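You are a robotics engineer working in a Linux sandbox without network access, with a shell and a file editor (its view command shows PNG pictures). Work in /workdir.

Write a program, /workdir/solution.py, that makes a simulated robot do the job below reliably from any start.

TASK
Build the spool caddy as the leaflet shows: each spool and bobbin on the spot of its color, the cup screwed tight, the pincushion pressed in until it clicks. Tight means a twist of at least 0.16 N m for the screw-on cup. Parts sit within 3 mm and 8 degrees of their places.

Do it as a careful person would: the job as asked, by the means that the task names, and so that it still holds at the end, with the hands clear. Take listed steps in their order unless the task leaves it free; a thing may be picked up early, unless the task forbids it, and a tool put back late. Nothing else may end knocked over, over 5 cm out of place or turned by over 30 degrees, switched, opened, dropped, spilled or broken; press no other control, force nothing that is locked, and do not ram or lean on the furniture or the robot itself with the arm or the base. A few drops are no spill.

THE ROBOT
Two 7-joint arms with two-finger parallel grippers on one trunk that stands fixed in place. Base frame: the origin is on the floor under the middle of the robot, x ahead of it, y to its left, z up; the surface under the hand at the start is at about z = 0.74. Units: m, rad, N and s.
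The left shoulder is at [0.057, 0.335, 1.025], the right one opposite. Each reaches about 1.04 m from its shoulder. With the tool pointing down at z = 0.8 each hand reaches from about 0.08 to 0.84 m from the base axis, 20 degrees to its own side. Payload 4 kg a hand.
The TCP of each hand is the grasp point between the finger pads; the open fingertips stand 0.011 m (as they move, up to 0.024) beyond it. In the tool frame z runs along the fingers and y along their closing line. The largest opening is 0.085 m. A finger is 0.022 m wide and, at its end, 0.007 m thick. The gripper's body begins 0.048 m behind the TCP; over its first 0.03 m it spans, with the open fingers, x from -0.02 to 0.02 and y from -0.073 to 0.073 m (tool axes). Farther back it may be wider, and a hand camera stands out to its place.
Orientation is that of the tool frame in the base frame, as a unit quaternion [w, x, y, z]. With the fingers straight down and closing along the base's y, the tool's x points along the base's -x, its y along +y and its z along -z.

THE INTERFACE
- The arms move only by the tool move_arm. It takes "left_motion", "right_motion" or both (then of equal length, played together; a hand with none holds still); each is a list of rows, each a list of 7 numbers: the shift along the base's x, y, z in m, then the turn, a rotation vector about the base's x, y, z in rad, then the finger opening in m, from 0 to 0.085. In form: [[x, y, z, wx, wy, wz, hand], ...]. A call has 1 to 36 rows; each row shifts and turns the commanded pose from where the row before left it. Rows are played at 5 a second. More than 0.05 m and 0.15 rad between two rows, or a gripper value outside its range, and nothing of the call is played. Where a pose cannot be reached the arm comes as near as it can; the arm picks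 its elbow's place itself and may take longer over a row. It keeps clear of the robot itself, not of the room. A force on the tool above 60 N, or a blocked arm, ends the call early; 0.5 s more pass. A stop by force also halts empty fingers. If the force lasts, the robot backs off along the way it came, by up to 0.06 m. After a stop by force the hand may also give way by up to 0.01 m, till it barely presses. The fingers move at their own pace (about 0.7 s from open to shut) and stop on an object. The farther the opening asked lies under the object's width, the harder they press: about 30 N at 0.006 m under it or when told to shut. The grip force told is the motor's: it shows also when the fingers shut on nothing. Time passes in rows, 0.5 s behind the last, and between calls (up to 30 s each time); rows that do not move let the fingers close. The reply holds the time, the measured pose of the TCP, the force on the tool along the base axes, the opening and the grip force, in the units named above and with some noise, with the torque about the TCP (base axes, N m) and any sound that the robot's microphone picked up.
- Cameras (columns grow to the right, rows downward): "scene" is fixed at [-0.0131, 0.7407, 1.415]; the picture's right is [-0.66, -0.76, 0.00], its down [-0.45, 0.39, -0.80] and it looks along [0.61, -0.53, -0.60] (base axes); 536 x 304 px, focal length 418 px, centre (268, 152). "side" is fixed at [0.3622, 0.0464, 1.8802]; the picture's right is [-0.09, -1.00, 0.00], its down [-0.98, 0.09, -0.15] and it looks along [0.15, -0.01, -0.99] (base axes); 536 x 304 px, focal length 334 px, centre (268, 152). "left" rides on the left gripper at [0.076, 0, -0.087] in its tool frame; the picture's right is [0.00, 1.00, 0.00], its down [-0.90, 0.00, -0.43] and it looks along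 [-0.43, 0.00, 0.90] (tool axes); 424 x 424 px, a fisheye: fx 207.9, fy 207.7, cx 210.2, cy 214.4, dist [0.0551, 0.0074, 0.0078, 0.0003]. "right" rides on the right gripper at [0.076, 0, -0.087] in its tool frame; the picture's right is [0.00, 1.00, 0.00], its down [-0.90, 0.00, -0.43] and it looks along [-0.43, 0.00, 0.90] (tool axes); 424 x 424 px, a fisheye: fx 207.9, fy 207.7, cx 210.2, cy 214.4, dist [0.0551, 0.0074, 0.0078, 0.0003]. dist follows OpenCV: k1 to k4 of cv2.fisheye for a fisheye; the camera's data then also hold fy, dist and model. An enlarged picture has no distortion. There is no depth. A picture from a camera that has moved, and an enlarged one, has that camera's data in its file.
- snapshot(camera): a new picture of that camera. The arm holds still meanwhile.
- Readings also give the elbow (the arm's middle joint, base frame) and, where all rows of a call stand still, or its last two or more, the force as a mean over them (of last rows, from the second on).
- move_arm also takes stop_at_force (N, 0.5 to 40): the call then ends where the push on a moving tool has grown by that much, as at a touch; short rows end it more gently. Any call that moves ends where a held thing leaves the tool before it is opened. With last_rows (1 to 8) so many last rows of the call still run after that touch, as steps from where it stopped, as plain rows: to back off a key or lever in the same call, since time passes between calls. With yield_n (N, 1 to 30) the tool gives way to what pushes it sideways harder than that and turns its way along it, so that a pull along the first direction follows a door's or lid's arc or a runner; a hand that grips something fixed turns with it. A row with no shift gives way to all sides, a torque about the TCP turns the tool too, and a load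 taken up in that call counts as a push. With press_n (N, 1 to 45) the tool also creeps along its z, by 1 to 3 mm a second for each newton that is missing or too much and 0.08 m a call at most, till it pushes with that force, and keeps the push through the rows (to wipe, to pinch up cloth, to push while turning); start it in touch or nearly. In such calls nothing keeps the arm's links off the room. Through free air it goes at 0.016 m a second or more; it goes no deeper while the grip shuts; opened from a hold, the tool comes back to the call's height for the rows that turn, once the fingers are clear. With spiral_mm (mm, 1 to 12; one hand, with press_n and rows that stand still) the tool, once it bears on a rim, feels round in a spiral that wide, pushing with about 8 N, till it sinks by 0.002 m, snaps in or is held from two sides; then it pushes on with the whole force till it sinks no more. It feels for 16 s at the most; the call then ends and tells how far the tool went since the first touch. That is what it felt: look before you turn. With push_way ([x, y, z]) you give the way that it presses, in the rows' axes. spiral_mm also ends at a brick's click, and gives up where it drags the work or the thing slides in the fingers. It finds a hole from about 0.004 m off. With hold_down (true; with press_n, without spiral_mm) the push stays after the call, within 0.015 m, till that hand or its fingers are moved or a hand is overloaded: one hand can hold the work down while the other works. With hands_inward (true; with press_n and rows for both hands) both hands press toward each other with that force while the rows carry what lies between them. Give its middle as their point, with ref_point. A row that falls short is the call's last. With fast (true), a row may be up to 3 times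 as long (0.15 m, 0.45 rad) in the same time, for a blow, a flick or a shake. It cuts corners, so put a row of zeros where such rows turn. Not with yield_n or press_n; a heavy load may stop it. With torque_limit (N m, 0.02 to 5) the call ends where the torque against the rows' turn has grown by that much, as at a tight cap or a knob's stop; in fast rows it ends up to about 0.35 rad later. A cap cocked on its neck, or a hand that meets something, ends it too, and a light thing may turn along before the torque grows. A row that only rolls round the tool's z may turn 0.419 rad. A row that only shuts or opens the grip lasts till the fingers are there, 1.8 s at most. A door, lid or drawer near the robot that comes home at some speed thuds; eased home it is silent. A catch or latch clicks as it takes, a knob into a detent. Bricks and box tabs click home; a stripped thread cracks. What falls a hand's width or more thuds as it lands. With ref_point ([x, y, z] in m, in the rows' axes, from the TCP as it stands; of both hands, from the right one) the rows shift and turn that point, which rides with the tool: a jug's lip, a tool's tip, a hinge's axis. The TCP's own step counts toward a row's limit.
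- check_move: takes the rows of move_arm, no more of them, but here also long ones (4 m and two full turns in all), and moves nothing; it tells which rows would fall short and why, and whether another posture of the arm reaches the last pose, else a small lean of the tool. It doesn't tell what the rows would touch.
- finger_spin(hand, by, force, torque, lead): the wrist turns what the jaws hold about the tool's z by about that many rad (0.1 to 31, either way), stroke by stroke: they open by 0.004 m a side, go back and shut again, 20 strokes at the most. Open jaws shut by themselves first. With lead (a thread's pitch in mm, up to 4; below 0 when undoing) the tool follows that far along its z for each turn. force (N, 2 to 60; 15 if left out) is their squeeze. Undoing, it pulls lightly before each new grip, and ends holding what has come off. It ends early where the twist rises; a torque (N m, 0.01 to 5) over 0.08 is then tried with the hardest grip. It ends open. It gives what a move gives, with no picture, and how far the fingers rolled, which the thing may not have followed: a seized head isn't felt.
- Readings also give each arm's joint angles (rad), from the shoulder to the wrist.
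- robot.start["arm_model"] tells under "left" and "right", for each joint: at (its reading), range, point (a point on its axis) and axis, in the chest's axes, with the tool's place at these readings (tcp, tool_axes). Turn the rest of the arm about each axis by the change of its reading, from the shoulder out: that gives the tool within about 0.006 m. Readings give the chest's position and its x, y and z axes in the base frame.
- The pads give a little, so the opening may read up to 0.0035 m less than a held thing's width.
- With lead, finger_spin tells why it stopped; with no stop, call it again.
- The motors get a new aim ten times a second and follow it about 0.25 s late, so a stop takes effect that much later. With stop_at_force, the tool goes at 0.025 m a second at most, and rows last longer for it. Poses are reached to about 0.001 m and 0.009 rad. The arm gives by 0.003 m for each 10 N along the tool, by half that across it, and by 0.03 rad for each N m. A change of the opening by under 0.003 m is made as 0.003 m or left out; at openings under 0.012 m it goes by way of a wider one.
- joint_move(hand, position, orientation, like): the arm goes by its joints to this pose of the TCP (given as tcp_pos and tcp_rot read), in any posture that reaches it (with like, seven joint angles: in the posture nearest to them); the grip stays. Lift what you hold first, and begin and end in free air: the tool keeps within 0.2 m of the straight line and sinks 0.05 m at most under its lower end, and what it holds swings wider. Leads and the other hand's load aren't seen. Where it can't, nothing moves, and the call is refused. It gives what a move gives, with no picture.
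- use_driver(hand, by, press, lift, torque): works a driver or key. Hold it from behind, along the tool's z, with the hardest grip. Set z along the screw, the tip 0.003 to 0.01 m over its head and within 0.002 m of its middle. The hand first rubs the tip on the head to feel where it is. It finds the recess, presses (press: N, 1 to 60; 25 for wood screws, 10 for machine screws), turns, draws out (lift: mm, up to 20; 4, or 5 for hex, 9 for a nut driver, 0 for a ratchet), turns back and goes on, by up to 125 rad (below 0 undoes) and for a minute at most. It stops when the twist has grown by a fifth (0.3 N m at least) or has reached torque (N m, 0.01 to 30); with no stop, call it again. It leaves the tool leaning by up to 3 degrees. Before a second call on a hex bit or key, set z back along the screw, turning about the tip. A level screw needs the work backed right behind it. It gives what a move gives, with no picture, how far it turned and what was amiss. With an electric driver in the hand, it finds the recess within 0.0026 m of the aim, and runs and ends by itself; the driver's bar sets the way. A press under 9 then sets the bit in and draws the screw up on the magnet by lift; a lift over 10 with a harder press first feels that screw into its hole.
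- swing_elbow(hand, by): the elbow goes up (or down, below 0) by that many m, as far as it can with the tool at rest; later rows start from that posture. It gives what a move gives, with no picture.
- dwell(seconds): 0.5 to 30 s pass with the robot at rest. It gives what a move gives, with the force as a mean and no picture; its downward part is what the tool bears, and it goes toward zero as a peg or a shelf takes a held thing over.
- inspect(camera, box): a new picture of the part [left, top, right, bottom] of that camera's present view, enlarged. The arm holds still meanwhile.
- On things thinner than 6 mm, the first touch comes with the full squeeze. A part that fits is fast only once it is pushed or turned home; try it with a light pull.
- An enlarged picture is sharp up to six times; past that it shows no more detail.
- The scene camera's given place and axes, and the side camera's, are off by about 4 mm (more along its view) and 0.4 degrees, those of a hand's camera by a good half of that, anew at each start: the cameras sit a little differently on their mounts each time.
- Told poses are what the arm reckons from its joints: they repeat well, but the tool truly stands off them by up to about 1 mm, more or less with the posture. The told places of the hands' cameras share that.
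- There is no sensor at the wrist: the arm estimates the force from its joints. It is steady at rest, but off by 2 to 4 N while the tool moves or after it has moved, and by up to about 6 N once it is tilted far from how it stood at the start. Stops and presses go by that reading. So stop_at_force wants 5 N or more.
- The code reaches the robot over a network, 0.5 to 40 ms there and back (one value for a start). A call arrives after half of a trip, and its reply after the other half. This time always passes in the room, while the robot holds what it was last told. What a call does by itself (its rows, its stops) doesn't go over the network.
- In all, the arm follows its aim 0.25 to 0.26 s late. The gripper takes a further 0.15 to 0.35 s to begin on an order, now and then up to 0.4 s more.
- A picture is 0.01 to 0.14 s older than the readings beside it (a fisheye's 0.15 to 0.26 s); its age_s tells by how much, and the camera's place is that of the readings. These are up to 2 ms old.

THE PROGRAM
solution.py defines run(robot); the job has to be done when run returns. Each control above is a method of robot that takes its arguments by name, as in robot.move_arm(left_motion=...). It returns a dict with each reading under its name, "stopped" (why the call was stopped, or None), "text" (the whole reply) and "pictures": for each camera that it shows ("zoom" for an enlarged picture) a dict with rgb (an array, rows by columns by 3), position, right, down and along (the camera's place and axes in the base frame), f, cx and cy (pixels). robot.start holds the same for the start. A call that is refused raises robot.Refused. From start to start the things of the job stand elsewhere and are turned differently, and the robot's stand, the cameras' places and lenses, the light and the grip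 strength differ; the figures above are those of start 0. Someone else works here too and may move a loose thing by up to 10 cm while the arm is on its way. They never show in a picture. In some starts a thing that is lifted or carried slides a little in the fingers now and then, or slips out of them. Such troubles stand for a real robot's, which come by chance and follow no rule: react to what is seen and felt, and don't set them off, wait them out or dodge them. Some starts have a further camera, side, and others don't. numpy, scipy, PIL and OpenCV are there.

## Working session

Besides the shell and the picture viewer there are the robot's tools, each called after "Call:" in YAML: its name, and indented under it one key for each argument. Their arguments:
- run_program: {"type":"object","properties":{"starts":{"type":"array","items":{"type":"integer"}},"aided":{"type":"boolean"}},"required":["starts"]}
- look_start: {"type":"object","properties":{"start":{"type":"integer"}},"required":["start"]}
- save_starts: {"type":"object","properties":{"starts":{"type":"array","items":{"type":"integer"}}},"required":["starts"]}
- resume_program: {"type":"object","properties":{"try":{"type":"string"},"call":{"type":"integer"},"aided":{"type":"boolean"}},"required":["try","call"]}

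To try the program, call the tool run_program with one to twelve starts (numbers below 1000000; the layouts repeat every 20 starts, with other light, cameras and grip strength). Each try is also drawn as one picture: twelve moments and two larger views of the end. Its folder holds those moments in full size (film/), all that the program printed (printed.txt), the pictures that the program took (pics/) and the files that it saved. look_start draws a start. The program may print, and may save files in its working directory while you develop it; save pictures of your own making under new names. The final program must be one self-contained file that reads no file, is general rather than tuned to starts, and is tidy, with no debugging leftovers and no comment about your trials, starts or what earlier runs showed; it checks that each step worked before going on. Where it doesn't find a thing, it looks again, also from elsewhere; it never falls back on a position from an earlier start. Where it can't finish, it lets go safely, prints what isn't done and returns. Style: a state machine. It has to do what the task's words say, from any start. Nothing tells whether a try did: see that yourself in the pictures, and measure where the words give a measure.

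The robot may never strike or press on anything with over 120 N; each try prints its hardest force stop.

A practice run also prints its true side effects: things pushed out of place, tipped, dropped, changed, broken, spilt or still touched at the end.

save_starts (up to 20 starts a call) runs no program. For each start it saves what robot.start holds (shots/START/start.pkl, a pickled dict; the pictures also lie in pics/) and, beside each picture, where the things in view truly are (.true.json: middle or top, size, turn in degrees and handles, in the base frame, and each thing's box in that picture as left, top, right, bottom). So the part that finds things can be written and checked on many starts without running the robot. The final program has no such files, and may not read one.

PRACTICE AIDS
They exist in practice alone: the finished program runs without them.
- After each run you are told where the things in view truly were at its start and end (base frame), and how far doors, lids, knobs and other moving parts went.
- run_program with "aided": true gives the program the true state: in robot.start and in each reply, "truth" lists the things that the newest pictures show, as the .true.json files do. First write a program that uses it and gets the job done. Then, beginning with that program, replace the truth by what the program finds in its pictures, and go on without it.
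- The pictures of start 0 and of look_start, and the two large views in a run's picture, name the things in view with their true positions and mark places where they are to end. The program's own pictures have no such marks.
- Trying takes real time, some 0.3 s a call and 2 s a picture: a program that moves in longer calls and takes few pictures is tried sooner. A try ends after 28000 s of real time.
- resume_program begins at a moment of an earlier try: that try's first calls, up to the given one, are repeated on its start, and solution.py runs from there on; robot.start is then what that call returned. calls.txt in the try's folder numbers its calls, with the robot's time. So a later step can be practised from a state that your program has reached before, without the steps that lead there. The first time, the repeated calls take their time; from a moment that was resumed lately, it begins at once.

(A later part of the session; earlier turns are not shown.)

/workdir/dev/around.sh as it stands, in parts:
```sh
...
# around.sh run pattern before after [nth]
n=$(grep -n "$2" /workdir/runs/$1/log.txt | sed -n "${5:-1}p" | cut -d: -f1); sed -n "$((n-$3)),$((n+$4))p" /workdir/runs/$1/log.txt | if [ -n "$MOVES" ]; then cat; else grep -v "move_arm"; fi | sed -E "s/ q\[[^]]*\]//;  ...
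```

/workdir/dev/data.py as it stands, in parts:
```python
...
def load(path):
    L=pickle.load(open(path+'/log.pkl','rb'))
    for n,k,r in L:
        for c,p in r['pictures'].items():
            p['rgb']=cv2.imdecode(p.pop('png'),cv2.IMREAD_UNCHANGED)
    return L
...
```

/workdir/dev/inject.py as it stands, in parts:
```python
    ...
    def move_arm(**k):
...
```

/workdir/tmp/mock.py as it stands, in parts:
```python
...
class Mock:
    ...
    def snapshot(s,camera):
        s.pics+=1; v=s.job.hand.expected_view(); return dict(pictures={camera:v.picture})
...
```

```bash
cd /workdir; ls runs | tail -12; awk '/== screw/{f=1} /== choose/{f=0} f' runs/022_start107/log.txt | sed -E "s/ q\[[^]]*\]//; s/move_arm //; s/stopped in row ([0-9]+) \([a-z]+ hand\): /STOP\1 /; s/; the commanded pose is now.*//" | cut -c1-190 | head -120
```

```text
019_start16
019_start19
020_start10
020_start3
021_start101
021_start102
021_start105
021_start108
022_start104
022_start107
022_start110
022_start113
== screw cup left
  #586 l n=5  t=1086.2 p[0.6135, 0.1189, 0.991] F[0.0, 0.3, 0.1] Tz-0.09 op0.0592 g0.0  
  #587 inspect {'camera': 'left', 'box': [172, 95, 246, 169]}
    M cup q=0.85 d=[0.2, -0.6, 0.2] at=[0.7143, 0.0799, 0.8848] ax=[0.0, 0.0, 1.0] dyaw=0.000
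  #588 l n=5  t=1087.8 p[0.7118, 0.0809, 0.9915] F[0.2, 0.7, 1.3] Tz-0.06 op0.0592 g0.0  
  #589 l n=3 {'stop_at_force': 8} t=1091.4 p[0.712, 0.0805, 0.9215] F[-0.2, -0.3, 0.9] Tz0.03 op0.0592 g0.2  
  #590 l n=11  t=1094.1 p[0.712, 0.0786, 0.9216] F[0.8, 0.8, 0.4] Tz-0.2 op0.0592 g0.1  
  #591 l n=1  t=1095.8 p[0.7118, 0.0789, 0.922] F[-1.8, 2.4, 0.6] Tz-0.22 op0.0488 g33.2  
  #592 l n=20 {'torque_limit': 0.3} t=1100.1 p[0.7116, 0.0819, 0.9215] F[-1.5, 0.3, 0.6] Tz-0.18 op0.0488 g32.8 STOP14 the torque grew by the amount asked
  #593 l n=3  t=1101.2 p[0.7117, 0.082, 0.9215] F[-3.6, 0.5, 1.5] Tz0.06 op0.0488 g32.9  
  #594 l n=1  t=1102.2 p[0.7126, 0.0816, 0.9214] F[-0.8, -0.8, 0.5] Tz0.05 op0.0589 g0.1  
  #595 l n=1  t=1103.8 p[0.7126, 0.0816, 0.9215] F[-0.8, -0.9, 0.6] Tz0.04 op0.0488 g32.4  
  #596 l n=9 {'torque_limit': 0.3} t=1106.1 p[0.7136, 0.0822, 0.9212] F[-1.1, -1.6, 0.2] Tz0.04 op0.0488 g32.2  
  #597 l n=1  t=1107.4 p[0.7146, 0.0831, 0.9211] F[-1.1, -1.3, 0.1] Tz0.22 op0.0589 g0.0  
  #598 l n=20  t=1112.0 p[0.7122, 0.0777, 0.9211] F[0.3, 0.8, 0.6] Tz-0.11 op0.0589 g0.2  
  #599 l n=1  t=1114.2 p[0.7121, 0.0789, 0.9216] F[-2.5, 2.1, 0.8] Tz0.09 op0.0488 g32.5  
  #600 l n=20 {'torque_limit': 0.3} t=1118.7 p[0.7138, 0.0832, 0.9208] F[-5.2, 0.5, 0.4] Tz0.04 op0.0488 g32.8  
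  #601 l n=1  t=1119.8 p[0.7147, 0.0825, 0.9208] F[-1.7, -1.1, -0.2] Tz0.07 op0.0592 g0.0  
  #602 l n=20  t=1124.3 p[0.7123, 0.0774, 0.9205] F[0.0, 0.2, 0.4] Tz-0.11 op0.0592 g0.1  
  #603 l n=1  t=1126.0 p[0.7121, 0.0789, 0.9211] F[-2.2, 1.8, 2.5] Tz0.07 op0.0488 g32.6  
  #604 l n=20 {'torque_limit': 0.3} t=1130.5 p[0.7138, 0.0831, 0.9204] F[-2.4, -0.5, 0.3] Tz0.06 op0.0488 g32.5  
  #605 l n=1  t=1131.6 p[0.7139, 0.0831, 0.9205] F[-1.7, -0.3, 0.2] Tz0.07 op0.0589 g0.1  
  #606 l n=20  t=1136.3 p[0.7124, 0.0782, 0.9198] F[-0.1, 1.3, 1.2] Tz-0.18 op0.0589 g0.2  
  #607 l n=1  t=1138.1 p[0.7118, 0.0785, 0.9206] F[-2.1, 3.0, 1.4] Tz-0.19 op0.0488 g32.2  
  #608 l n=20 {'torque_limit': 0.3} t=1145.1 p[0.7138, 0.0835, 0.9197] F[-6.8, 1.8, -0.7] Tz0.18 op0.0488 g32.8  
  #609 l n=1  t=1146.6 p[0.7139, 0.0836, 0.9198] F[-2.0, -0.5, -0.9] Tz0.01 op0.0589 g0.0  
  #610 l n=20  t=1151.1 p[0.7122, 0.0786, 0.9196] F[0.0, 0.5, 1.6] Tz-0.06 op0.0589 g0.1  
  #611 l n=1  t=1152.8 p[0.7123, 0.0787, 0.9201] F[-1.5, 1.8, 1.5] Tz-0.12 op0.0488 g32.7  
  #612 l n=20 {'torque_limit': 0.3} t=1158.1 p[0.7138, 0.0831, 0.919] F[-2.5, 0.1, -0.3] Tz-0.02 op0.0488 g32.7  
  #613 l n=1  t=1159.4 p[0.7138, 0.083, 0.919] F[-1.2, 0.4, -0.2] Tz0.0 op0.0592 g0.0  
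  #614 l n=20  t=1164.1 p[0.7122, 0.0784, 0.9197] F[0.0, 0.4, 0.7] Tz-0.22 op0.0592 g0.1  
  #615 l n=1  t=1166.0 p[0.712, 0.0784, 0.9199] F[-0.3, 0.6, 2.8] Tz-0.32 op0.0488 g32.2  
  #616 l n=20 {'torque_limit': 0.3} t=1167.4 p[0.7116, 0.0788, 0.9196] F[-1.1, 1.5, 1.7] Tz-0.02 op0.0488 g32.8 STOP3 the torque grew by the amount asked
  #617 l n=3  t=1168.5 p[0.7116, 0.0789, 0.9196] F[-3.0, 1.7, 1.9] Tz-0.05 op0.0488 g31.8  
  #618 l n=1  t=1169.6 p[0.7121, 0.0784, 0.9195] F[-1.1, -0.2, 1.7] Tz0.22 op0.0589 g0.1  
  #619 l n=1  t=1171.2 p[0.7119, 0.079, 0.9196] F[-2.9, 1.3, 3.9] Tz-0.01 op0.0488 g32.2  
  #620 l n=18 {'torque_limit': 0.3} t=1175.4 p[0.714, 0.083, 0.9189] F[-1.8, -0.7, -0.6] Tz-0.01 op0.0488 g32.2  
  #621 l n=1  t=1176.5 p[0.714, 0.0831, 0.919] F[-0.6, -0.6, -0.4] Tz0.04 op0.0589 g0.0  
  #622 l n=20  t=1181.2 p[0.7123, 0.0782, 0.9187] F[0.4, 0.8, 0.4] Tz-0.11 op0.0589 g0.1  
  #623 l n=1  t=1183.0 p[0.7122, 0.0784, 0.9188] F[0.0, 0.8, 0.6] Tz-0.05 op0.0488 g32.5  
  #624 l n=20 {'torque_limit': 0.3} t=1187.5 p[0.714, 0.0829, 0.918] F[-2.1, 0.3, -0.3] Tz0.02 op0.0488 g32.4  
  #625 l n=1  t=1188.6 p[0.7141, 0.0829, 0.9182] F[-1.0, 0.0, -0.4] Tz0.02 op0.0592 g0.0  
  #626 l n=20  t=1193.3 p[0.7125, 0.0784, 0.9178] F[-0.5, 0.5, 0.6] Tz-0.09 op0.0592 g0.1  
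  #627 l n=1  t=1194.9 p[0.7123, 0.0786, 0.9182] F[-0.7, 0.5, 0.4] Tz-0.25 op0.0488 g32.3  
  #628 l n=20 {'torque_limit': 0.3} t=1198.3 p[0.7115, 0.0809, 0.9177] F[-1.2, -0.4, 0.6] Tz0.04 op0.0488 g32.7 STOP9 the torque grew by the amount asked
  #629 l n=3  t=1199.4 p[0.7115, 0.081, 0.9177] F[-2.9, 2.2, 1.4] Tz0.01 op0.0488 g32.1  
  #630 l n=1  t=1200.5 p[0.7125, 0.0802, 0.9191] F[-1.6, 0.1, 1.4] Tz-0.08 op0.0589 g0.2  
  #631 l n=1  t=1202.2 p[0.7124, 0.0809, 0.919] F[-1.1, 0.3, 3.4] Tz0.08 op0.0488 g32.6  
  #632 l n=12 {'torque_limit': 0.3} t=1205.1 p[0.714, 0.0822, 0.9185] F[-1.7, 0.6, 2.1] Tz0.07 op0.0488 g32.9  
  #633 l n=1  t=1206.2 p[0.7139, 0.0822, 0.9174] F[-1.3, 0.1, 0.1] Tz0.0 op0.0589 g0.0  
  #634 l n=20  t=1210.7 p[0.7123, 0.0774, 0.9176] F[0.6, 0.4, 0.4] Tz0.06 op0.0589 g0.0  
  #635 l n=1  t=1212.4 p[0.7118, 0.0779, 0.9178] F[-2.5, 2.5, 1.5] Tz0.06 op0.0488 g32.9  
  #636 l n=20 {'torque_limit': 0.3} t=1216.9 p[0.7141, 0.0837, 0.9171] F[-3.6, 2.4, -1.0] Tz0.25 op0.0488 g32.3  
  #637 l n=1  t=1218.4 p[0.7141, 0.0837, 0.9173] F[-1.0, -0.6, -1.1] Tz0.24 op0.0592 g0.1  
  #638 l n=20  t=1223.0 p[0.7127, 0.0777, 0.917] F[0.2, 0.5, 0.4] Tz0.12 op0.0592 g0.0  
  #639 l n=1  t=1224.6 p[0.7123, 0.0783, 0.9178] F[0.5, 0.9, 0.5] Tz-0.11 op0.0488 g32.9  
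  #640 l n=20 {'torque_limit': 0.3} t=1231.4 p[0.7139, 0.0829, 0.9168] F[-2.9, -0.4, 0.9] Tz0.17 op0.0488 g33.0 STOP20 the torque grew by the amount asked
  #641 l n=3  t=1232.6 p[0.7141, 0.0828, 0.9168] F[-5.7, 1.2, 0.3] Tz0.32 op0.0488 g32.8  
  #642 l n=1  t=1233.7 p[0.7147, 0.0821, 0.9168] F[-1.3, 0.7, 0.4] Tz0.06 op0.0589 g0.1  
  #643 l n=20  t=1238.2 p[0.7125, 0.0776, 0.9171] F[0.4, 1.1, 0.3] Tz-0.03 op0.0589 g0.1  
  #644 l n=1  t=1239.8 p[0.7122, 0.0779, 0.9173] F[0.2, 1.1, 0.2] Tz-0.06 op0.0488 g32.1  
  #645 l n=3  t=1241.0 p[0.7121, 0.078, 0.9173] F[-1.5, -0.6, 1.1] Tz0.1 op0.0488 g32.6  
  #646 l n=1  t=1242.1 p[0.7125, 0.0786, 0.9166] F[0.6, 0.7, 1.4] Tz-0.16 op0.0589 g0.0  
  #647 l n=6  t=1244.0 p[0.7128, 0.0785, 0.9877] F[1.0, 0.8, 1.0] Tz-0.14 op0.0589 g0.0  
  #648 l n=5  t=1245.5 p[0.6384, 0.0041, 0.9869] F[0.5, -0.4, 0.9] Tz0.01 op0.0589 g0.1  
  #649 inspect {'camera': 'left', 'box': [174, 97, 246, 169]}
    M cup q=0.89 d=[0.1, -0.1, 0.2] at=[0.7144, 0.0798, 0.8802] ax=[0.0, 0.0, 1.0] dyaw=0.000
!! screw (cup): it binds before it is down
== recover cup left
  #650 l n=2  t=1246.5 p[0.6384, 0.0042, 0.9866] F[0.5, -0.4, 1.0] Tz0.02 op0.0589 g0.0  
== screw cup left
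  #653 l n=5  t=1251.5 p[0.6137, 0.1182, 0.9868] F[-0.2, 0.3, 0.3] Tz-0.04 op0.0589 g0.1  
  #654 inspect {'camera': 'left', 'box': [172, 96, 246, 170]}
    M cup q=0.85 d=[0.4, -0.6, -0.5] at=[0.7146, 0.0793, 0.8797] ax=[0.0, 0.0, 1.0] dyaw=0.000
  #655 l n=5  t=1253.2 p[0.7123, 0.0803, 0.986] F[-2.1, 0.0, 0.4] Tz0.08 op0.0589 g0.1  
  #656 l n=3 {'stop_at_force': 8} t=1256.7 p[0.7124, 0.0805, 0.9164] F[-0.8, -0.7, 0.4] Tz0.19 op0.0589 g0.0  
  #657 l n=11  t=1259.4 p[0.7131, 0.0769, 0.9159] F[0.8, 1.5, 0.4] Tz-0.08 op0.0589 g0.1  
  #658 l n=1  t=1261.0 p[0.7122, 0.0776, 0.9169] F[-2.1, 3.1, 0.7] Tz0.04 op0.0488 g32.9  
  #659 l n=20 {'torque_limit': 0.3} t=1265.6 p[0.7142, 0.0834, 0.9162] F[-5.3, 3.8, 0.4] Tz0.22 op0.0488 g32.6  
  #660 l n=1  t=1267.1 p[0.7142, 0.0834, 0.9162] F[-1.1, 0.2, -0.2] Tz0.21 op0.0592 g0.2  
  #661 l n=20  t=1271.6 p[0.7132, 0.0771, 0.916] F[0.3, 0.4, 0.6] Tz-0.02 op0.0592 g0.0  
  #662 l n=1  t=1273.3 p[0.7123, 0.0777, 0.9162] F[-2.2, 2.1, 1.2] Tz-0.06 op0.0488 g32.7  
  #663 l n=20 {'torque_limit': 0.3} t=1277.6 p[0.7135, 0.083, 0.9155] F[-2.4, -1.1, 0.7] Tz0.03 op0.0488 g32.8 STOP17 the torque grew by the amount asked
  #664 l n=3  t=1278.7 p[0.7137, 0.0831, 0.9155] F[-4.6, 0.7, -0.2] Tz0.16 op0.0488 g31.9  
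  #665 l n=1  t=1279.8 p[0.7137, 0.0815, 0.9158] F[-1.9, -0.7, 0.3] Tz0.05 op0.0592 g0.0  
  #666 l n=18  t=1284.0 p[0.7127, 0.0776, 0.9152] F[-0.9, 0.5, 1.3] Tz-0.04 op0.0592 g0.0  
  #667 l n=1  t=1285.6 p[0.7122, 0.0781, 0.9155] F[-3.2, 1.9, 1.5] Tz-0.13 op0.0488 g32.8  
  #668 l n=20 {'torque_limit': 0.3} t=1290.2 p[0.7141, 0.0828, 0.915] F[-4.9, 2.8, -0.6] Tz0.18 op0.0488 g32.5  
  #669 l n=1  t=1291.5 p[0.7142, 0.0828, 0.9152] F[-1.5, -0.4, -0.7] Tz0.18 op0.0592 g0.0  
  #670 l n=20  t=1296.0 p[0.7127, 0.078, 0.9145] F[-0.3, 0.7, 1.9] Tz-0.02 op0.0592 g0.0  
  #671 l n=1  t=1297.9 p[0.7123, 0.0776, 0.915] F[-2.9, 1.8, 2.0] Tz-0.18 op0.0488 g32.3  
  #672 l n=20 {'torque_limit': 0.3} t=1302.0 p[0.7124, 0.0826, 0.9141] F[-2.3, -0.3, -0.4] Tz-0.07 op0.0488 g32.5 STOP15 the torque grew by the amount asked
  #673 l n=3  t=1303.1 p[0.7126, 0.0827, 0.9141] F[-3.0, 1.0, -0.4] Tz0.09 op0.0488 g32.7  
  #674 l n=1  t=1304.2 p[0.7128, 0.081, 0.9157] F[-1.6, -0.4, 0.4] Tz-0.03 op0.0589 g0.1  
  #675 l n=1  t=1306.1 p[0.7131, 0.0815, 0.9158] F[-1.5, 0.3, 1.1] Tz0.03 op0.0488 g32.4  
  #676 l n=7 {'torque_limit': 0.3} t=1308.0 p[0.7144, 0.0821, 0.9155] F[-1.4, -0.2, 3.0] Tz-0.05 op0.0488 g32.4  
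  #677 l n=1  t=1309.1 p[0.7147, 0.0816, 0.9146] F[-1.1, -1.0, 0.0] Tz0.08 op0.0589 g0.0  
  #678 l n=20  t=1313.7 p[0.7129, 0.0773, 0.9148] F[0.5, -0.3, 1.1] Tz0.15 op0.0589 g0.0  
  #679 l n=1  t=1315.3 p[0.7122, 0.0778, 0.9152] F[-1.8, 1.4, 1.6] Tz0.06 op0.0483 g32.7  
  #680 l n=20 {'torque_limit': 0.3} t=1319.8 p[0.7143, 0.0831, 0.9145] F[-3.0, 2.0, 0.0] Tz0.27 op0.0483 g32.6  
  #681 l n=1  t=1321.1 p[0.7146, 0.0816, 0.9146] F[-1.2, -0.1, -0.3] Tz0.01 op0.0589 g0.0  
  #682 l n=20  t=1325.6 p[0.7125, 0.0771, 0.9142] F[0.0, 0.9, 0.7] Tz0.02 op0.0589 g0.1  
  #683 l n=1  t=1327.5 p[0.7122, 0.0775, 0.9146] F[-2.9, 2.2, 1.4] Tz-0.03 op0.0488 g32.4  
  #684 l n=3  t=1328.6 p[0.7121, 0.0776, 0.9146] F[-2.1, 2.3, 1.0] Tz0.09 op0.0488 g32.7  
  #685 l n=1  t=1329.7 p[0.7129, 0.0769, 0.9146] F[0.8, 0.8, 1.0] Tz-0.19 op0.0592 g0.2  
  #686 l n=6  t=1331.5 p[0.7127, 0.0775, 0.9844] F[-0.1, 1.0, 1.3] Tz0.07 op0.0592 g0.0  
  #687 l n=5  t=1333.0 p[0.639, 0.0032, 0.9848] F[-0.7, 0.8, 1.5] Tz0.12 op0.0592 g0.0  
  #688 inspect {'camera': 'left', 'box': [173, 97, 245, 169]}
    M cup q=0.87 d=[0.1, 0.5, 1.3] at=[0.7147, 0.0799, 0.8787] ax=[0.0, 0.0, 1.0] dyaw=0.000
```

```bash
cd /workdir; python3 - <<'E'
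import pickle,numpy as np
L=pickle.load(open('runs/022_start107/log.pkl','rb'))
for i in (586,593,594):
    print(i,L[i][0],list(L[i][2].keys())); print(L[i][2]['text']); print()
E
grep -l "dwell" runs/*/calls.txt | head; grep -l "finger_spin" runs/*/calls.txt | head; tail -30 runs/022_start107/printed.txt; ls runs/022_start107
```

```text
586 move_arm ['stopped', 'text', 'time', 'left_tcp_pos', 'left_tcp_rot', 'left_contact_force', 'left_mean force', 'left_wrist_torque', 'left_opening', 'left_grip_force', 'left_joint angles', 'left_elbow', 'right_tcp_pos', 'right_tcp_rot', 'right_contact_force', 'right_mean force', 'right_wrist_torque', 'right_opening', 'right_grip_force', 'right_joint angles', 'right_elbow', "left joints allow a turn about the tool's z of", 'chest position', 'chest axes', 'truth', 'pictures']
time: 1086.2
left_tcp_pos: [0.6135, 0.1189, 0.991]
left_tcp_rot: [0.037, 0.964, -0.176, 0.194]
left_contact_force: [0.0, 0.3, 0.1]
left_mean force: [-0.62, 0.31, 0.04]
left_wrist_torque: [-0.12, -0.07, -0.09]
left_opening: 0.0592
left_grip_force: 0.0
left_joint angles: [0.016, 0.515, -0.541, 1.517, 0.403, 0.801, -0.314]
left_elbow: [0.2639, 0.3328, 1.3931]
right_tcp_pos: [0.4201, -0.4502, 1.0802]
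right_tcp_rot: [0.0, 0.992, 0.0, 0.125]
right_contact_force: [1.2, 3.0, 1.6]
right_mean force: [1.16, 2.92, 1.47]
right_wrist_torque: [-0.39, 0.29, -0.09]
right_opening: 0.0851
right_grip_force: 0.0
right_joint angles: [-1.295, 0.035, -0.908, 1.759, -0.073, 1.127, 0.415]
right_elbow: [0.0549, -0.3421, 1.445]
left joints allow a turn about the tool's z of: [3.84, -3.84]
chest position: [-0.0, -0.0003, 1.0248]
chest axes: [[1.0, 0.0, 0.0], [0.0, 1.0, 0.0], [0.0, 0.0, 1.0]]

593 move_arm ['stopped', 'text', 'time', 'left_tcp_pos', 'left_tcp_rot', 'left_contact_force', 'left_wrist_torque', 'left_opening', 'left_grip_force', 'left_joint angles', 'left_elbow', 'right_tcp_pos', 'right_tcp_rot', 'right_contact_force', 'right_wrist_torque', 'right_opening', 'right_grip_force', 'right_joint angles', 'right_elbow', "left joints allow a turn about the tool's z of", 'chest position', 'chest axes', 'truth', 'pictures']
time: 1101.2
left_tcp_pos: [0.7117, 0.082, 0.9215]
left_tcp_rot: [0.071, 0.917, -0.346, 0.185]
left_contact_force: [-3.6, 0.5, 1.5]
left_wrist_torque: [-0.06, -0.23, 0.06]
left_opening: 0.0488
left_grip_force: 32.9
left_joint angles: [-0.014, 0.876, -0.663, 1.159, 0.464, 0.873, 0.129]
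left_elbow: [0.38, 0.341, 1.2971]
right_tcp_pos: [0.42, -0.4502, 1.0803]
right_tcp_rot: [0.0, 0.992, 0.0, 0.125]
right_contact_force: [0.4, 2.2, 2.1]
right_wrist_torque: [-0.37, 0.1, -0.01]
right_opening: 0.0851
right_grip_force: 0.1
right_joint angles: [-1.295, 0.035, -0.906, 1.759, -0.073, 1.127, 0.415]
right_elbow: [0.0549, -0.3421, 1.445]
left joints allow a turn about the tool's z of: [3.316, -4.014]
chest position: [-0.0001, -0.0003, 1.0248]
chest axes: [[1.0, 0.0, 0.0001], [0.0, 1.0, 0.0], [-0.0001, 0.0, 1.0]]

594 move_arm ['stopped', 'text', 'time', 'left_tcp_pos', 'left_tcp_rot', 'left_contact_force', 'left_mean force', 'left_wrist_torque', 'left_opening', 'left_grip_force', 'left_joint angles', 'left_elbow', 'right_tcp_pos', 'right_tcp_rot', 'right_contact_force', 'right_mean force', 'right_wrist_torque', 'right_opening', 'right_grip_force', 'right_joint angles', 'right_elbow', "left joints allow a turn about the tool's z of", 'chest position', 'chest axes', 'truth', 'pictures']
time: 1102.2
left_tcp_pos: [0.7126, 0.0816, 0.9214]
left_tcp_rot: [0.071, 0.917, -0.346, 0.185]
left_contact_force: [-0.8, -0.8, 0.5]
left_mean force: [-1.83, -0.34, 0.86]
left_wrist_torque: [-0.06, -0.27, 0.05]
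left_opening: 0.0589
left_grip_force: 0.1
left_joint angles: [-0.012, 0.878, -0.663, 1.155, 0.464, 0.874, 0.129]
left_elbow: [0.381, 0.3411, 1.2971]
right_tcp_pos: [0.4201, -0.4503, 1.0803]
right_tcp_rot: [0.0, 0.992, 0.0, 0.125]
right_contact_force: [0.3, 2.0, 1.9]
right_mean force: [0.47, 2.15, 1.91]
right_wrist_torque: [-0.36, 0.04, -0.02]
right_opening: 0.0851
right_grip_force: 0.0
right_joint angles: [-1.295, 0.035, -0.906, 1.759, -0.073, 1.127, 0.415]
right_elbow: [0.0549, -0.3421, 1.445]
left joints allow a turn about the tool's z of: [3.316, -4.014]
chest position: [-0.0, -0.0003, 1.0248]
chest axes: [[1.0, 0.0, 0.0], [0.0, 1.0, 0.0], [0.0, 0.0, 1.0]]

runs/005_start0/calls.txt
runs/017_start13/calls.txt
runs/017_start15/calls.txt
runs/017_start16/calls.txt
runs/018_start14/calls.txt
runs/018_start17/calls.txt
runs/018_start18/calls.txt
runs/018_start19/calls.txt
runs/019_start16/calls.txt
runs/007_start0/calls.txt
runs/008_start0/calls.txt
runs/009_start0/calls.txt
grip (pin): the left arm stopped: let go for practice
aim (pin): the left arm stopped: let go for practice
aim (blue spool): the left arm stopped: let go for practice
aim (purple spool): the left arm stopped: let go for practice
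grip (column): the left arm stopped: let go for practice
grip (deck): the right arm stopped: let go for practice
aim (green bobbin): the left arm stopped: let go for practice
aim (purple bobbin): the left arm stopped: let go for practice
grip (cup): the right arm stopped: let go for practice
approach (cup): the cup does not show where it was expected
screw (cup): it binds before it is down
aim (pincushion): the left arm stopped: let go for practice
The caddy is built.
calls.txt
film
film.png
log.pkl
log.txt
maps.pkl
meas.pkl
pics
printed.txt
solution.py
```

```bash
cd /workdir; python3 - <<'E'
import pickle,numpy as np,glob
L=pickle.load(open('runs/022_start107/log.pkl','rb'))
T=np.array([r['right_wrist_torque'] for n,k,r in L[586:688] if 'right_wrist_torque' in r])
print(T.std(0),[np.corrcoef(T[:-k,2],T[k:,2])[0,1].round(2) for k in (1,2,3,5)])
for i in (587,649,654,688,690,700):
    for t in L[i][2].get('truth',[]):
        if 'cup' in str(t.get('name')): print(i,t)
for run in sorted(glob.glob('runs/02*'))+sorted(glob.glob('runs/019*')):
    try: L=pickle.load(open(run+'/log.pkl','rb'))
    except Exception as e: continue
    last=None
    for i,(n,k,r) in enumerate(L):
        for t in r.get('truth',[]):
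            if 'cup' in str(t.get('name')): last=(i,{a:b for a,b in t.items() if a not in('box','boxes','name','size')})
    T=np.array([r['right_wrist_torque'] for n,k,r in L[1:12] if 'right_wrist_torque' in r])
    print(run,last,T.std(0).round(3))
E
```

```text
[0.13986711 0.09621967 0.04808841] [np.float64(0.74), np.float64(0.55), np.float64(0.48), np.float64(0.32)]
587 {'name': 'screw-on cup', 'centre': [0.713, 0.08, 0.899], 'size': [0.049, 0.049, 0.029], 'yaw': -25.0, 'tilt': 0, 'foot_top_z': [0.885, 0.914]}
649 {'name': 'screw-on cup', 'centre': [0.714, 0.08, 0.895], 'size': [0.049, 0.049, 0.029], 'yaw': 34.0, 'tilt': 0, 'foot_top_z': [0.88, 0.909]}
688 {'name': 'screw-on cup', 'centre': [0.714, 0.08, 0.892], 'size': [0.049, 0.049, 0.029], 'yaw': 78.0, 'tilt': 0, 'foot_top_z': [0.878, 0.907]}
runs/020_start10 None [0.137 0.095 0.03 ]
runs/020_start3 (363, {'centre': [0.519, -0.038, 0.961], 'yaw': -48.0, 'tilt': 0, 'foot_top_z': [0.947, 0.976]}) [0.128 0.05  0.06 ]
runs/021_start101 (506, {'centre': [0.58, -0.006, 0.754], 'yaw': -25.0, 'tilt': 0, 'foot_top_z': [0.74, 0.769]}) [0.057 0.085 0.035]
runs/021_start102 (441, {'centre': [0.642, -0.352, 0.754], 'yaw': -37.0, 'tilt': 0, 'foot_top_z': [0.74, 0.769]}) [0.093 0.121 0.056]
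runs/021_start105 (705, {'centre': [0.628, -0.019, 0.892], 'yaw': 49.0, 'tilt': 0, 'foot_top_z': [0.877, 0.906]}) [0.112 0.1   0.069]
runs/021_start108 (516, {'centre': [0.692, -0.3, 0.754], 'yaw': 174.0, 'tilt': 0, 'foot_top_z': [0.74, 0.769]}) [0.179 0.124 0.106]
runs/022_start104 None [0.198 0.101 0.109]
runs/022_start107 (745, {'centre': [0.715, 0.08, 0.892], 'yaw': 78.0, 'tilt': 0, 'foot_top_z': [0.878, 0.907]}) [0.11  0.069 0.043]
runs/022_start110 None [0.2   0.061 0.123]
runs/022_start113 (550, {'centre': [0.773, -0.442, 0.754], 'yaw': 113.0, 'tilt': 0, 'foot_top_z': [0.74, 0.769]}) [0.028 0.072 0.074]
runs/019_start16 None [0.046 0.108 0.025]
runs/019_start19 None [0.069 0.152 0.068]
```

```bash
cd /workdir; sed -n '675,682p' runs/022_start107/calls.txt | cut -c1-200; grep -n "finger_spin" -A1 runs/009_start0/calls.txt | cut -c1-260 | head; grep -n "dwell" runs/019_start16/calls.txt | head -3 | cut -c1-200; python3 - <<'E'
import pickle,numpy as np
L=pickle.load(open('runs/022_start107/log.pkl','rb'))
for i in range(652,688):
    r=L[i][2]
    if 'time' in r and 'left_wrist_torque' in r: print(i,r['time'],r['left_wrist_torque'],r['right_wrist_torque'],r['right_contact_force'])
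E
```

```text
675 1306.1 s move_arm
676 1308.0 s move_arm
677 1309.1 s move_arm
678 1313.7 s move_arm
679 1315.3 s move_arm
680 1319.8 s move_arm
681 1321.1 s move_arm
682 1325.6 s move_arm
83:83 179.9 s finger_spin
84-84 179.9 s inspect
85:85 242.0 s finger_spin
86-86 242.0 s inspect
87:87 312.1 s finger_spin
88-88 312.1 s snapshot
114:114 477.2 s dwell
653 1251.5 [-0.16, -0.04, -0.04] [-0.19, 0.04, -0.06] [0.0, 1.0, 0.3]
655 1253.2 [-0.12, -0.21, 0.08] [-0.11, 0.15, 0.0] [0.5, 0.7, 0.2]
656 1256.7 [-0.21, -0.22, 0.19] [-0.15, 0.16, -0.02] [0.6, 1.1, 0.2]
657 1259.4 [-0.53, 0.04, -0.08] [-0.06, 0.12, -0.05] [0.8, 0.7, -0.2]
658 1261.0 [-0.43, -0.09, 0.04] [-0.03, 0.19, -0.05] [1.0, 0.6, 0.1]
659 1265.6 [-0.29, -0.24, 0.22] [0.0, 0.11, -0.02] [1.1, 0.2, 0.2]
660 1267.1 [-0.31, -0.19, 0.21] [0.0, 0.1, -0.01] [1.1, 0.2, 0.1]
661 1271.6 [-0.36, -0.21, -0.02] [0.03, 0.22, -0.05] [0.7, 0.5, 0.9]
662 1273.3 [-0.34, 0.03, -0.06] [-0.01, 0.25, -0.08] [0.9, 0.7, 1.0]
663 1277.6 [0.08, -0.25, 0.03] [-0.04, 0.29, -0.06] [1.0, 0.7, 1.1]
664 1278.7 [-0.07, -0.62, 0.16] [0.0, 0.25, -0.05] [0.9, 0.7, 1.0]
665 1279.8 [-0.04, -0.24, 0.05] [-0.03, 0.28, -0.06] [0.9, 0.8, 1.1]
666 1284.0 [-0.24, -0.03, -0.04] [0.01, 0.18, -0.04] [0.2, 0.8, 1.3]
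667 1285.6 [-0.12, -0.03, -0.13] [0.03, 0.21, -0.05] [0.3, 0.8, 1.6]
668 1290.2 [0.06, -0.46, 0.18] [0.03, 0.21, -0.09] [0.5, 0.6, 1.4]
669 1291.5 [-0.07, -0.3, 0.18] [-0.01, 0.22, -0.13] [0.6, 0.8, 1.6]
670 1296.0 [-0.24, -0.09, -0.02] [-0.06, 0.12, 0.03] [0.5, 0.8, 1.1]
671 1297.9 [-0.37, -0.11, -0.18] [-0.09, 0.11, 0.0] [0.6, 1.0, 1.2]
672 1302.0 [-0.09, -0.45, -0.07] [-0.07, 0.21, 0.0] [0.8, 0.9, 1.1]
673 1303.1 [0.07, -0.48, 0.09] [-0.1, 0.19, 0.0] [0.7, 1.0, 1.1]
674 1304.2 [-0.01, -0.41, -0.03] [-0.09, 0.17, 0.0] [0.7, 1.0, 1.0]
675 1306.1 [-0.22, -0.42, 0.03] [-0.06, 0.21, 0.03] [0.8, 0.9, 1.0]
676 1308.0 [0.0, -0.19, -0.05] [-0.04, 0.18, -0.02] [0.8, 0.8, 1.1]
677 1309.1 [-0.04, -0.29, 0.08] [-0.06, 0.17, -0.02] [0.7, 0.8, 1.0]
678 1313.7 [-0.16, 0.43, 0.15] [0.01, 0.25, -0.01] [1.0, 0.7, 1.1]
679 1315.3 [-0.07, 0.14, 0.06] [0.0, 0.24, 0.0] [0.9, 0.8, 1.0]
680 1319.8 [-0.03, -0.3, 0.27] [0.0, 0.26, 0.03] [0.8, 0.7, 1.0]
681 1321.1 [-0.06, -0.14, 0.01] [0.01, 0.23, 0.01] [0.8, 0.7, 1.0]
682 1325.6 [-0.16, -0.27, 0.02] [-0.08, 0.12, 0.02] [0.7, 0.5, 1.2]
683 1327.5 [-0.23, -0.26, -0.03] [-0.11, 0.12, 0.0] [0.6, 0.6, 1.2]
684 1328.6 [-0.39, -0.13, 0.09] [-0.07, 0.11, 0.02] [0.7, 0.4, 1.1]
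685 1329.7 [-0.23, 0.07, -0.19] [-0.08, 0.12, 0.01] [0.7, 0.4, 1.2]
686 1331.5 [-0.49, 0.19, 0.07] [-0.09, 0.14, 0.05] [0.6, 0.4, 1.4]
687 1333.0 [-0.24, -0.08, 0.12] [-0.09, 0.15, 0.09] [0.5, 0.7, 1.4]
```

```bash
cd /workdir; for r in 007 008 009; do echo == $r; cut -c1-230 runs/${r}_start0/printed.txt | tail -32; done; grep -l crack runs/*/log.txt runs/*/printed.txt 2>/dev/null
```

```text
== 007
== 008
== 009
```

```bash
cd /workdir; for r in $(grep -l "== screw" runs/*/log.txt); do echo $r; awk '/== screw/{f=1} /== choose/{f=0} f' $r | grep "move_arm" | tail -13 | head -11| sed -E "s/ q\[[^]]*\]//; s/move_arm //; s/stopped in row ([0-9]+) \([a-z]+ hand\): .*/S\1 /; s/\{[^}]*\}//; s/ t=.*Tz/ /; s/ op[0-9.]* g([0-9]+)\.[0-9]/g\1/; s/#[0-9]+ [lr] //" | tr -s ' ' | tr '\n' '|'; echo; done
```

```text
runs/015_start0/log.txt
 n=1 0.09g29 | n=1 0.0g0 | n=36 0.1g0 | n=1 0.1g0 | n=1 0.08g29 | n=36 0.12g29 S11 | n=1 0.06g0 | n=12 0.01g0 | n=1 0.1g29 | n=36 0.2g29 S5 | n=1 0.23g0 |
runs/016_start0/log.txt
 n=1 0.2g29 | n=35 0.29g30 | n=1 0.24g0 | n=35 0.14g0 | n=1 0.07g30 | n=35 -0.04g30 S18 | n=3 0.48g30 | n=1 0.09g0 | n=1 0.1g29 | n=3 0.46g29 | n=1 0.22g0 |
runs/016_start1/log.txt
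 n=34 0.09g26 | n=1 0.07g0 | n=34 -0.08g0 | n=1 0.0g27 | n=34 -0.2g27 S33 | n=3 0.34g26 | n=1 0.03g0 | n=33 -0.06g0 | n=1 -0.04g27 | n=3 0.63g26 | n=1 0.07g0 |
runs/016_start10/log.txt
 n=18 -0.13g37 S15 | n=3 0.2g37 | n=1 0.05g0 | n=16 -0.14g0 | n=1 -0.08g36 | n=18 -0.37g37 S4 | n=3 0.08g37 | n=1 -0.13g0 | n=1 -0.15g38 | n=3 0.7g37 | n=1 -0.12g0 |
runs/016_start11/log.txt
 n=1 0.06g31 | n=35 -0.11g31 | n=1 -0.21g0 | n=35 -0.02g0 | n=1 -0.01g31 | n=35 -0.14g31 S21 | n=3 0.33g31 | n=1 -0.02g0 | n=1 -0.04g30 | n=3 0.26g31 | n=1 0.0g0 |
runs/016_start12/log.txt
 n=22 0.07g36 | n=1 0.2g0 | n=22 0.1g0 | n=1 0.13g37 | n=22 -0.1g36 S19 | n=3 0.46g36 | n=1 0.23g0 | n=21 -0.07g0 | n=1 -0.03g36 | n=3 0.32g36 | n=1 0.01g0 |
runs/016_start4/log.txt
 n=1 0.13g31 | n=29 -0.02g31 | n=1 0.01g0 | n=29 -0.01g0 | n=1 -0.03g31 | n=29 -0.16g31 S12 | n=3 0.27g32 | n=1 0.01g0 | n=1 -0.01g31 | n=3 0.29g31 | n=1 0.01g0 |
runs/016_start6/log.txt
 n=1 0.05g43 | n=35 0.08g44 | n=1 0.05g0 | n=35 -0.02g0 | n=1 -0.09g43 | n=35 -0.27g44 S20 | n=3 0.12g44 | n=1 -0.13g0 | n=1 -0.14g44 | n=3 0.28g43 | n=1 -0.03g0 |
runs/016_start7/log.txt
 n=8 0.15g28 | n=1 0.19g0 | n=20 0.16g0 | n=1 0.15g28 | n=20 0.09g29 S18 | n=3 0.7g28 | n=1 0.32g0 | n=19 0.09g0 | n=1 0.07g28 | n=3 0.7g28 | n=1 0.1g0 |
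runs/016_start8/log.txt
 n=1 -0.02g42 | n=35 -0.06g42 S17 | n=3 0.13g42 | n=1 -0.01g0 | n=1 0.0g42 | n=19 -0.41g43 S3 | n=3 0.29g42 | n=1 0.01g0 | n=1 0.01g42 | n=3 0.76g42 | n=1 0.03g0 |
runs/016_start9/log.txt
 n=1 0.14g34 | n=25 0.04g35 | n=1 0.09g0 | n=25 0.1g0 | n=1 0.07g34 | n=25 0.06g34 S15 | n=3 0.37g34 | n=1 0.02g0 | n=1 0.02g34 | n=3 0.34g34 | n=1 0.04g0 |
runs/020_start3/log.txt
 n=1 -0.06g38 | n=35 -0.13g38 | n=1 -0.1g0 | n=35 -0.1g0 | n=1 -0.09g38 | n=35 -0.29g38 S20 | n=3 0.18g38 | n=1 -0.1g0 | n=1 -0.11g38 | n=3 0.46g38 | n=1 -0.03g0 |
runs/021_start101/log.txt
 n=34 0.02g34 | n=1 -0.06g0 | n=34 0.06g0 | n=1 0.06g33 | n=34 -0.34g34 S33 | n=3 0.6g34 | n=1 -0.14g0 | n=33 0.02g0 | n=1 0.01g34 | n=3 0.71g34 | n=1 0.08g0 |
runs/021_start105/log.txt
 n=1 -0.06g28 | n=31 0.03g27 | n=1 0.0g0 | n=31 -0.04g0 | n=1 -0.05g27 | n=31 -0.31g27 S21 | n=3 0.31g27 | n=1 -0.13g0 | n=1 -0.09g27 | n=3 0.58g27 | n=1 0.07g0 |
runs/022_start104/log.txt
 n=1 0.06g38 | n=29 0.09g38 | n=1 -0.06g0 | n=29 0.21g0 | n=1 0.2g38 | n=29 -0.01g39 S15 | n=3 0.44g38 | n=1 0.02g0 | n=1 0.01g38 | n=3 0.64g38 | n=1 0.16g0 |
runs/022_start107/log.txt
 n=1 0.03g32 | n=7 -0.05g32 | n=1 0.08g0 | n=20 0.15g0 | n=1 0.06g32 | n=20 0.27g32 | n=1 0.01g0 | n=20 0.02g0 | n=1 -0.03g32 | n=3 0.09g32 | n=1 -0.19g0 |
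runs/022_start110/log.txt
 n=1 -0.48g32 | n=18 -0.04g33 | n=1 0.1g0 | n=18 -0.23g0 | n=1 -0.26g32 | n=18 -0.62g32 S8 | n=3 0.08g32 | n=1 -0.32g0 | n=1 -0.27g32 | n=3 0.31g32 | n=1 -0.28g0 |
```

```bash
cd /workdir; cat > solution.py <<'E'
import numpy as np
def run(robot):
    r=robot.move_arm(left_motion=[[0]*6+[0.0]])
    ax=np.array([0.7145,0.0799])
    def truth():
        t=robot.snapshot(camera='left').get('truth',[])
        return [(x['name'][:8],x.get('yaw')) for x in t if any(w in x['name'] for w in('cup','base','deck'))]
    print(r['left_wrist_torque'],truth())
    for i in range(22):
        ref=[*(ax-r['left_tcp_pos'][:2]),0]
        r=robot.move_arm(left_motion=[[0,0,0,0,0,-0.025,0]]*2+[[0]*7],ref_point=[float(v) for v in ref])
        print(i,r['left_wrist_torque'],r['left_contact_force'],r['stopped'] or '',r.get('heard') or '',truth() if i%2 else '')
    r=robot.move_arm(left_motion=[[0]*6+[0.06]])
    print(r['left_wrist_torque'],truth())
E
```

```text
(no output)
```

Call:
resume_program:
  try: "022_start107"
  call: 685
  aided: true

```text
start 107: the program ran to its end; ended at 1358 s after 37 calls; force stops 0; side effects: none; picture: runs/023_start107/film.png
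truly, at the start (base frame, m): caddy base middle [0.713, 0.08, 0.815], turned -95.0 degrees; spool pin middle [0.753, 0.42, 0.778], turned -126.0 degrees; quilting spool middle [0.73, 0.493, 0.762], turned -33.0 degrees; plastic bobbin middle [0.596, -0.381, 0.746], turned 141.0 degrees; spool pin middle [0.732, 0.391, 0.778], turned -126.0 degrees; quilting spool middle [0.665, 0.498, 0.762], turned 152.0 degrees; plastic bobbin middle [0.909, -0.284, 0.746], turned -37.0 degrees; spool pin middle [0.71, 0.362, 0.778], turned -126.0 degrees; quilting spool middle [0.577, 0.0, 0.762], turned 124.0 degrees; plastic bobbin middle [0.598, -0.249, 0.746], turned -11.0 degrees; spool pin middle [0.689, 0.333, 0.778], turned -126.0 degrees; quilting spool middle [0.869, 0.437, 0.762], turned 147.0 degrees; plastic bobbin middle [0.473, -0.028, 0.746], turned 86.0 degrees; spool pin middle [0.668, 0.304, 0.778], turned -126.0 degrees; quilting spool middle [0.513, 0.459, 0.762], turned -19.0 degrees; plastic bobbin middle [0.54, -0.299, 0.746], turned -111.0 degrees
truly, at the end (base frame, m): caddy base middle [0.715, 0.08, 0.815], turned -95.0 degrees; spool pin middle [0.767, 0.035, 0.78], turned -109.0 degrees; quilting spool middle [0.647, 0.086, 0.784], turned -20.0 degrees; plastic bobbin middle [0.685, 0.063, 0.859], turned 82.0 degrees; quilting spool middle [0.689, 0.016, 0.784], turned -157.0 degrees; plastic bobbin middle [0.722, 0.046, 0.859], turned 0.0 degrees; quilting spool middle [0.768, 0.035, 0.784], turned 65.0 degrees; plastic bobbin middle [0.75, 0.075, 0.859], turned 2.0 degrees; quilting spool middle [0.775, 0.116, 0.784], turned -95.0 degrees; plastic bobbin middle [0.731, 0.112, 0.859], turned 64.0 degrees; quilting spool middle [0.7, 0.148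, 0.784], turned -125.0 degrees; plastic bobbin middle [0.69, 0.104, 0.859], turned -11.0 degrees; turned column middle [0.715, 0.08, 0.804], turned 67.0 degrees; bobbin deck middle [0.715, 0.08, 0.862], turned -98.0 degrees; screw-on cup middle [0.715, 0.08, 0.892], turned 15.0 degrees; caddy pincushion middle [0.767, 0.228, 0.759], turned 84.0 degrees
[-0.26, 0.08, -0.22] [('caddy ba', -95.0), ('bobbin d', -98.0), ('screw-on', 78.0)]
0 [-0.3, -0.02, -0.16] [-3.8, 2.1, 1.4]   
1 [-0.34, -0.08, 0.1] [-3.8, 1.7, 1.8]   [('caddy ba', -95.0), ('bobbin d', -98.0), ('screw-on', 72.0)]
2 [-0.25, 0.1, 0.15] [-3.4, 2.4, 1.6]   
3 [-0.39, -0.1, 0.0] [-3.0, 2.4, 1.0]   [('caddy ba', -95.0), ('bobbin d', -98.0), ('screw-on', 67.0)]
4 [-0.24, 0.11, -0.04] [-2.1, 2.7, 1.0]   
5 [-0.15, 0.21, 0.17] [-2.0, 2.2, 1.2]   [('caddy ba', -95.0), ('bobbin d', -98.0), ('screw-on', 61.0)]
6 [-0.27, 0.0, 0.08] [-2.0, 2.7, 2.1]   
7 [-0.22, 0.1, -0.01] [-2.1, 2.2, 1.7]   [('caddy ba', -95.0), ('bobbin d', -98.0), ('screw-on', 55.0)]
8 [-0.14, 0.02, -0.13] [-2.5, 2.1, 2.0]   
9 [-0.06, 0.02, 0.05] [-2.3, 1.8, 1.0]   [('caddy ba', -95.0), ('bobbin d', -98.0), ('screw-on', 50.0)]
10 [0.05, -0.29, -0.1] [-0.6, 0.2, 0.4]   
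11 [-0.36, 0.11, -0.17] [0.3, 0.3, -0.1]   [('caddy ba', -95.0), ('bobbin d', -98.0), ('screw-on', 44.0)]
12 [-0.24, -0.07, -0.03] [-0.9, -0.9, 0.3]   
13 [-0.16, 0.11, -0.11] [0.0, -0.5, 0.6]   [('caddy ba', -95.0), ('bobbin d', -98.0), ('screw-on', 38.0)]
14 [-0.14, 0.02, 0.04] [-0.3, -0.6, 0.9]   
15 [-0.18, -0.2, -0.15] [-0.7, -0.1, 0.6]   [('caddy ba', -95.0), ('bobbin d', -98.0), ('screw-on', 32.0)]
16 [-0.31, -0.27, 0.04] [-1.1, 0.3, 0.4]   
17 [-0.19, -0.42, 0.05] [-1.2, 0.8, 0.5]   [('caddy ba', -95.0), ('bobbin d', -98.0), ('screw-on', 27.0)]
18 [-0.24, -0.24, 0.0] [-1.3, 0.2, -0.1]   
19 [-0.17, -0.23, -0.02] [-0.6, -0.1, 1.3]   [('caddy ba', -95.0), ('bobbin d', -98.0), ('screw-on', 21.0)]
20 [-0.19, -0.24, -0.17] [-1.4, 0.2, 0.8]   
21 [-0.28, -0.47, -0.04] [-2.1, 0.8, 0.5]   [('caddy ba', -95.0), ('bobbin d', -98.0), ('screw-on', 15.0)]
[-0.28, -0.48, -0.03] [('caddy ba', -95.0), ('bobbin d', -98.0), ('screw-on', 15.0)]
```

```bash
cd /workdir; tail -2 runs/023_start107/calls.txt; cat > solution.py <<'E'
import numpy as np
def run(robot):
    ax=np.array([0.7145,0.0799]); r=robot.move_arm(left_motion=[[0]*6+[0.06]])
    def mv(a,n,op,**k):
        nonlocal r
        ref=[*(ax-r['left_tcp_pos'][:2]),0]
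        r=robot.move_arm(left_motion=[[0,0,0,0,0,a/n,op]]*n+[[0]*6+[op]],ref_point=[float(v) for v in ref],**k)
    def truth():
        t=robot.snapshot(camera='left').get('truth',[])
        return [x.get('yaw') for x in t if any(w in x['name'] for w in('cup','base','deck'))]
    for s in range(2):
        mv(1.1 if s==0 else 1.6,12,0.06)
        r=robot.move_arm(left_motion=[[0]*6+[0.0]])
        print('shut',r['left_wrist_torque'],truth())
        for i in range(16):
            mv(-0.1,2,0)
            print(i,r['left_wrist_torque'][2],r['left_contact_force'],r['stopped'] or '',r.get('heard') or '',truth())
        r=robot.move_arm(left_motion=[[0]*6+[0.06]])
        print('open',r['left_wrist_torque'],truth())
E
```

```text
721 1357.5 s move_arm
722 1357.6 s snapshot
```

Call:
resume_program:
  try: "023_start107"
  call: 722
  aided: true

```text
start 107: the program ran to its end; ended at 1411 s after 75 calls; force stops 0; side effects: none; picture: runs/024_start107/film.png
truly, at the start (base frame, m): caddy base middle [0.713, 0.08, 0.815], turned -95.0 degrees; spool pin middle [0.753, 0.42, 0.778], turned -126.0 degrees; quilting spool middle [0.73, 0.493, 0.762], turned -33.0 degrees; plastic bobbin middle [0.596, -0.381, 0.746], turned 141.0 degrees; spool pin middle [0.732, 0.391, 0.778], turned -126.0 degrees; quilting spool middle [0.665, 0.498, 0.762], turned 152.0 degrees; plastic bobbin middle [0.909, -0.284, 0.746], turned -37.0 degrees; spool pin middle [0.71, 0.362, 0.778], turned -126.0 degrees; quilting spool middle [0.577, 0.0, 0.762], turned 124.0 degrees; plastic bobbin middle [0.598, -0.249, 0.746], turned -11.0 degrees; spool pin middle [0.689, 0.333, 0.778], turned -126.0 degrees; quilting spool middle [0.869, 0.437, 0.762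], turned 147.0 degrees; plastic bobbin middle [0.473, -0.028, 0.746], turned 86.0 degrees; spool pin middle [0.668, 0.304, 0.778], turned -126.0 degrees; quilting spool middle [0.513, 0.459, 0.762], turned -19.0 degrees; plastic bobbin middle [0.54, -0.299, 0.746], turned -111.0 degrees
truly, at the end (base frame, m): caddy base middle [0.714, 0.079, 0.815], turned 174.0 degrees; quilting spool middle [0.722, 0.148, 0.784], turned -111.0 degrees; plastic bobbin middle [0.699, 0.109, 0.859], turned -9.0 degrees; spool pin middle [0.749, 0.019, 0.78], turned -28.0 degrees; quilting spool middle [0.651, 0.107, 0.784], turned 112.0 degrees; plastic bobbin middle [0.681, 0.073, 0.859], turned -91.0 degrees; quilting spool middle [0.668, 0.027, 0.784], turned -26.0 degrees; plastic bobbin middle [0.71, 0.044, 0.859], turned -89.0 degrees; spool pin middle [0.782, 0.093, 0.78], turned 91.0 degrees; quilting spool middle [0.749, 0.018, 0.784], turned 175.0 degrees; plastic bobbin middle [0.746, 0.063, 0.859], turned -27.0 degrees; quilting spool middle [0.783, 0.093, 0.784], turned 144.0 degrees; plastic bobbin middle [0.739, 0.103, 0.859], turned -102.0 degrees; turned column middle [0.715, 0.079, 0.804], turned -24.0 degrees; bobbin deck middle [0.715, 0.079, 0.862], turned 171.0 degrees; screw-on cup middle [0.714, 0.079, 0.892], turned -117.0 degrees
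shut [-0.26, 0.03, 0.04] [-95.0, -98.0, 15.0]
0 0.08 [-1.7, 1.9, 1.0]   [-95.0, -98.0, 10.0]
1 -0.1 [-0.6, 1.5, 1.1]   [-95.0, -98.0, 4.0]
2 -0.1 [-2.7, 2.2, 1.5]   [-95.0, -98.0, -2.0]
3 0.21 [-1.5, 1.5, 1.7]   [-95.0, -98.0, -8.0]
4 0.21 [-1.4, 1.4, 1.7]   [-95.0, -98.0, -13.0]
5 0.19 [-2.2, 1.3, 1.0]   [-95.0, -98.0, -19.0]
6 0.08 [-3.5, 1.3, 1.4]   [-95.0, -98.0, -24.0]
7 0.4 [2.5, -0.2, 1.2]   [-95.0, -98.0, -25.0]
8 0.55 [-0.3, 1.8, 0.5]   [-97.0, -100.0, -27.0]
9 0.56 [-2.8, -0.4, 0.7]   [-100.0, -103.0, -31.0]
10 0.14 [-2.0, -0.5, -1.0]   [-105.0, -108.0, -36.0]
11 0.22 [-2.2, 0.5, -1.8]   [-111.0, -113.0, -41.0]
12 0.2 [-1.3, -0.2, -2.7]   [-116.0, -119.0, -46.0]
13 0.11 [-0.2, 1.0, -2.5]   [-121.0, -124.0, -51.0]
14 0.26 [-0.2, -1.5, -0.8]   [-126.0, -129.0, -56.0]
15 0.26 [-1.8, -0.9, -2.8]   [-128.0, -131.0, -59.0]
open [-0.17, -0.5, 0.32] [-128.0, -131.0, -59.0]
shut [0.04, 0.09, 0.02] [-128.0, -131.0, -59.0]
0 0.68 [0.6, 2.4, 1.4]   [-128.0, -131.0, -59.0]
1 0.53 [0.0, 1.1, 1.7]   [-131.0, -133.0, -61.0]
2 0.59 [0.4, 1.0, 0.6]   [-132.0, -134.0, -62.0]
3 0.42 [0.2, -0.3, 0.8]   [-132.0, -135.0, -62.0]
4 0.56 [0.1, -1.6, 1.7]   [-132.0, -135.0, -62.0]
5 0.38 [-1.5, 1.1, -0.6]   [-134.0, -137.0, -64.0]
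6 0.27 [-2.1, 0.7, -2.8]   [-140.0, -142.0, -70.0]
7 0.26 [0.5, 0.9, -3.4]   [-145.0, -148.0, -75.0]
8 0.17 [0.1, -0.3, -2.9]   [-150.0, -153.0, -81.0]
9 0.1 [-0.5, 0.4, -3.1]   [-155.0, -158.0, -86.0]
10 0.17 [-2.1, -0.2, -3.8]   [-161.0, -163.0, -91.0]
11 0.32 [-1.4, -0.4, -4.0]   [-166.0, -169.0, -97.0]
12 0.16 [-0.7, 1.8, -3.5]   [-171.0, -174.0, -101.0]
13 0.09 [-1.6, 1.7, -4.1]   [-176.0, -179.0, -107.0]
14 0.34 [-0.2, 0.4, -4.3]   [179.0, 176.0, -112.0]
15 0.25 [-1.0, 0.2, -4.4]   [174.0, 171.0, -117.0]
open [-0.21, -0.28, 0.09] [174.0, 171.0, -117.0]
```

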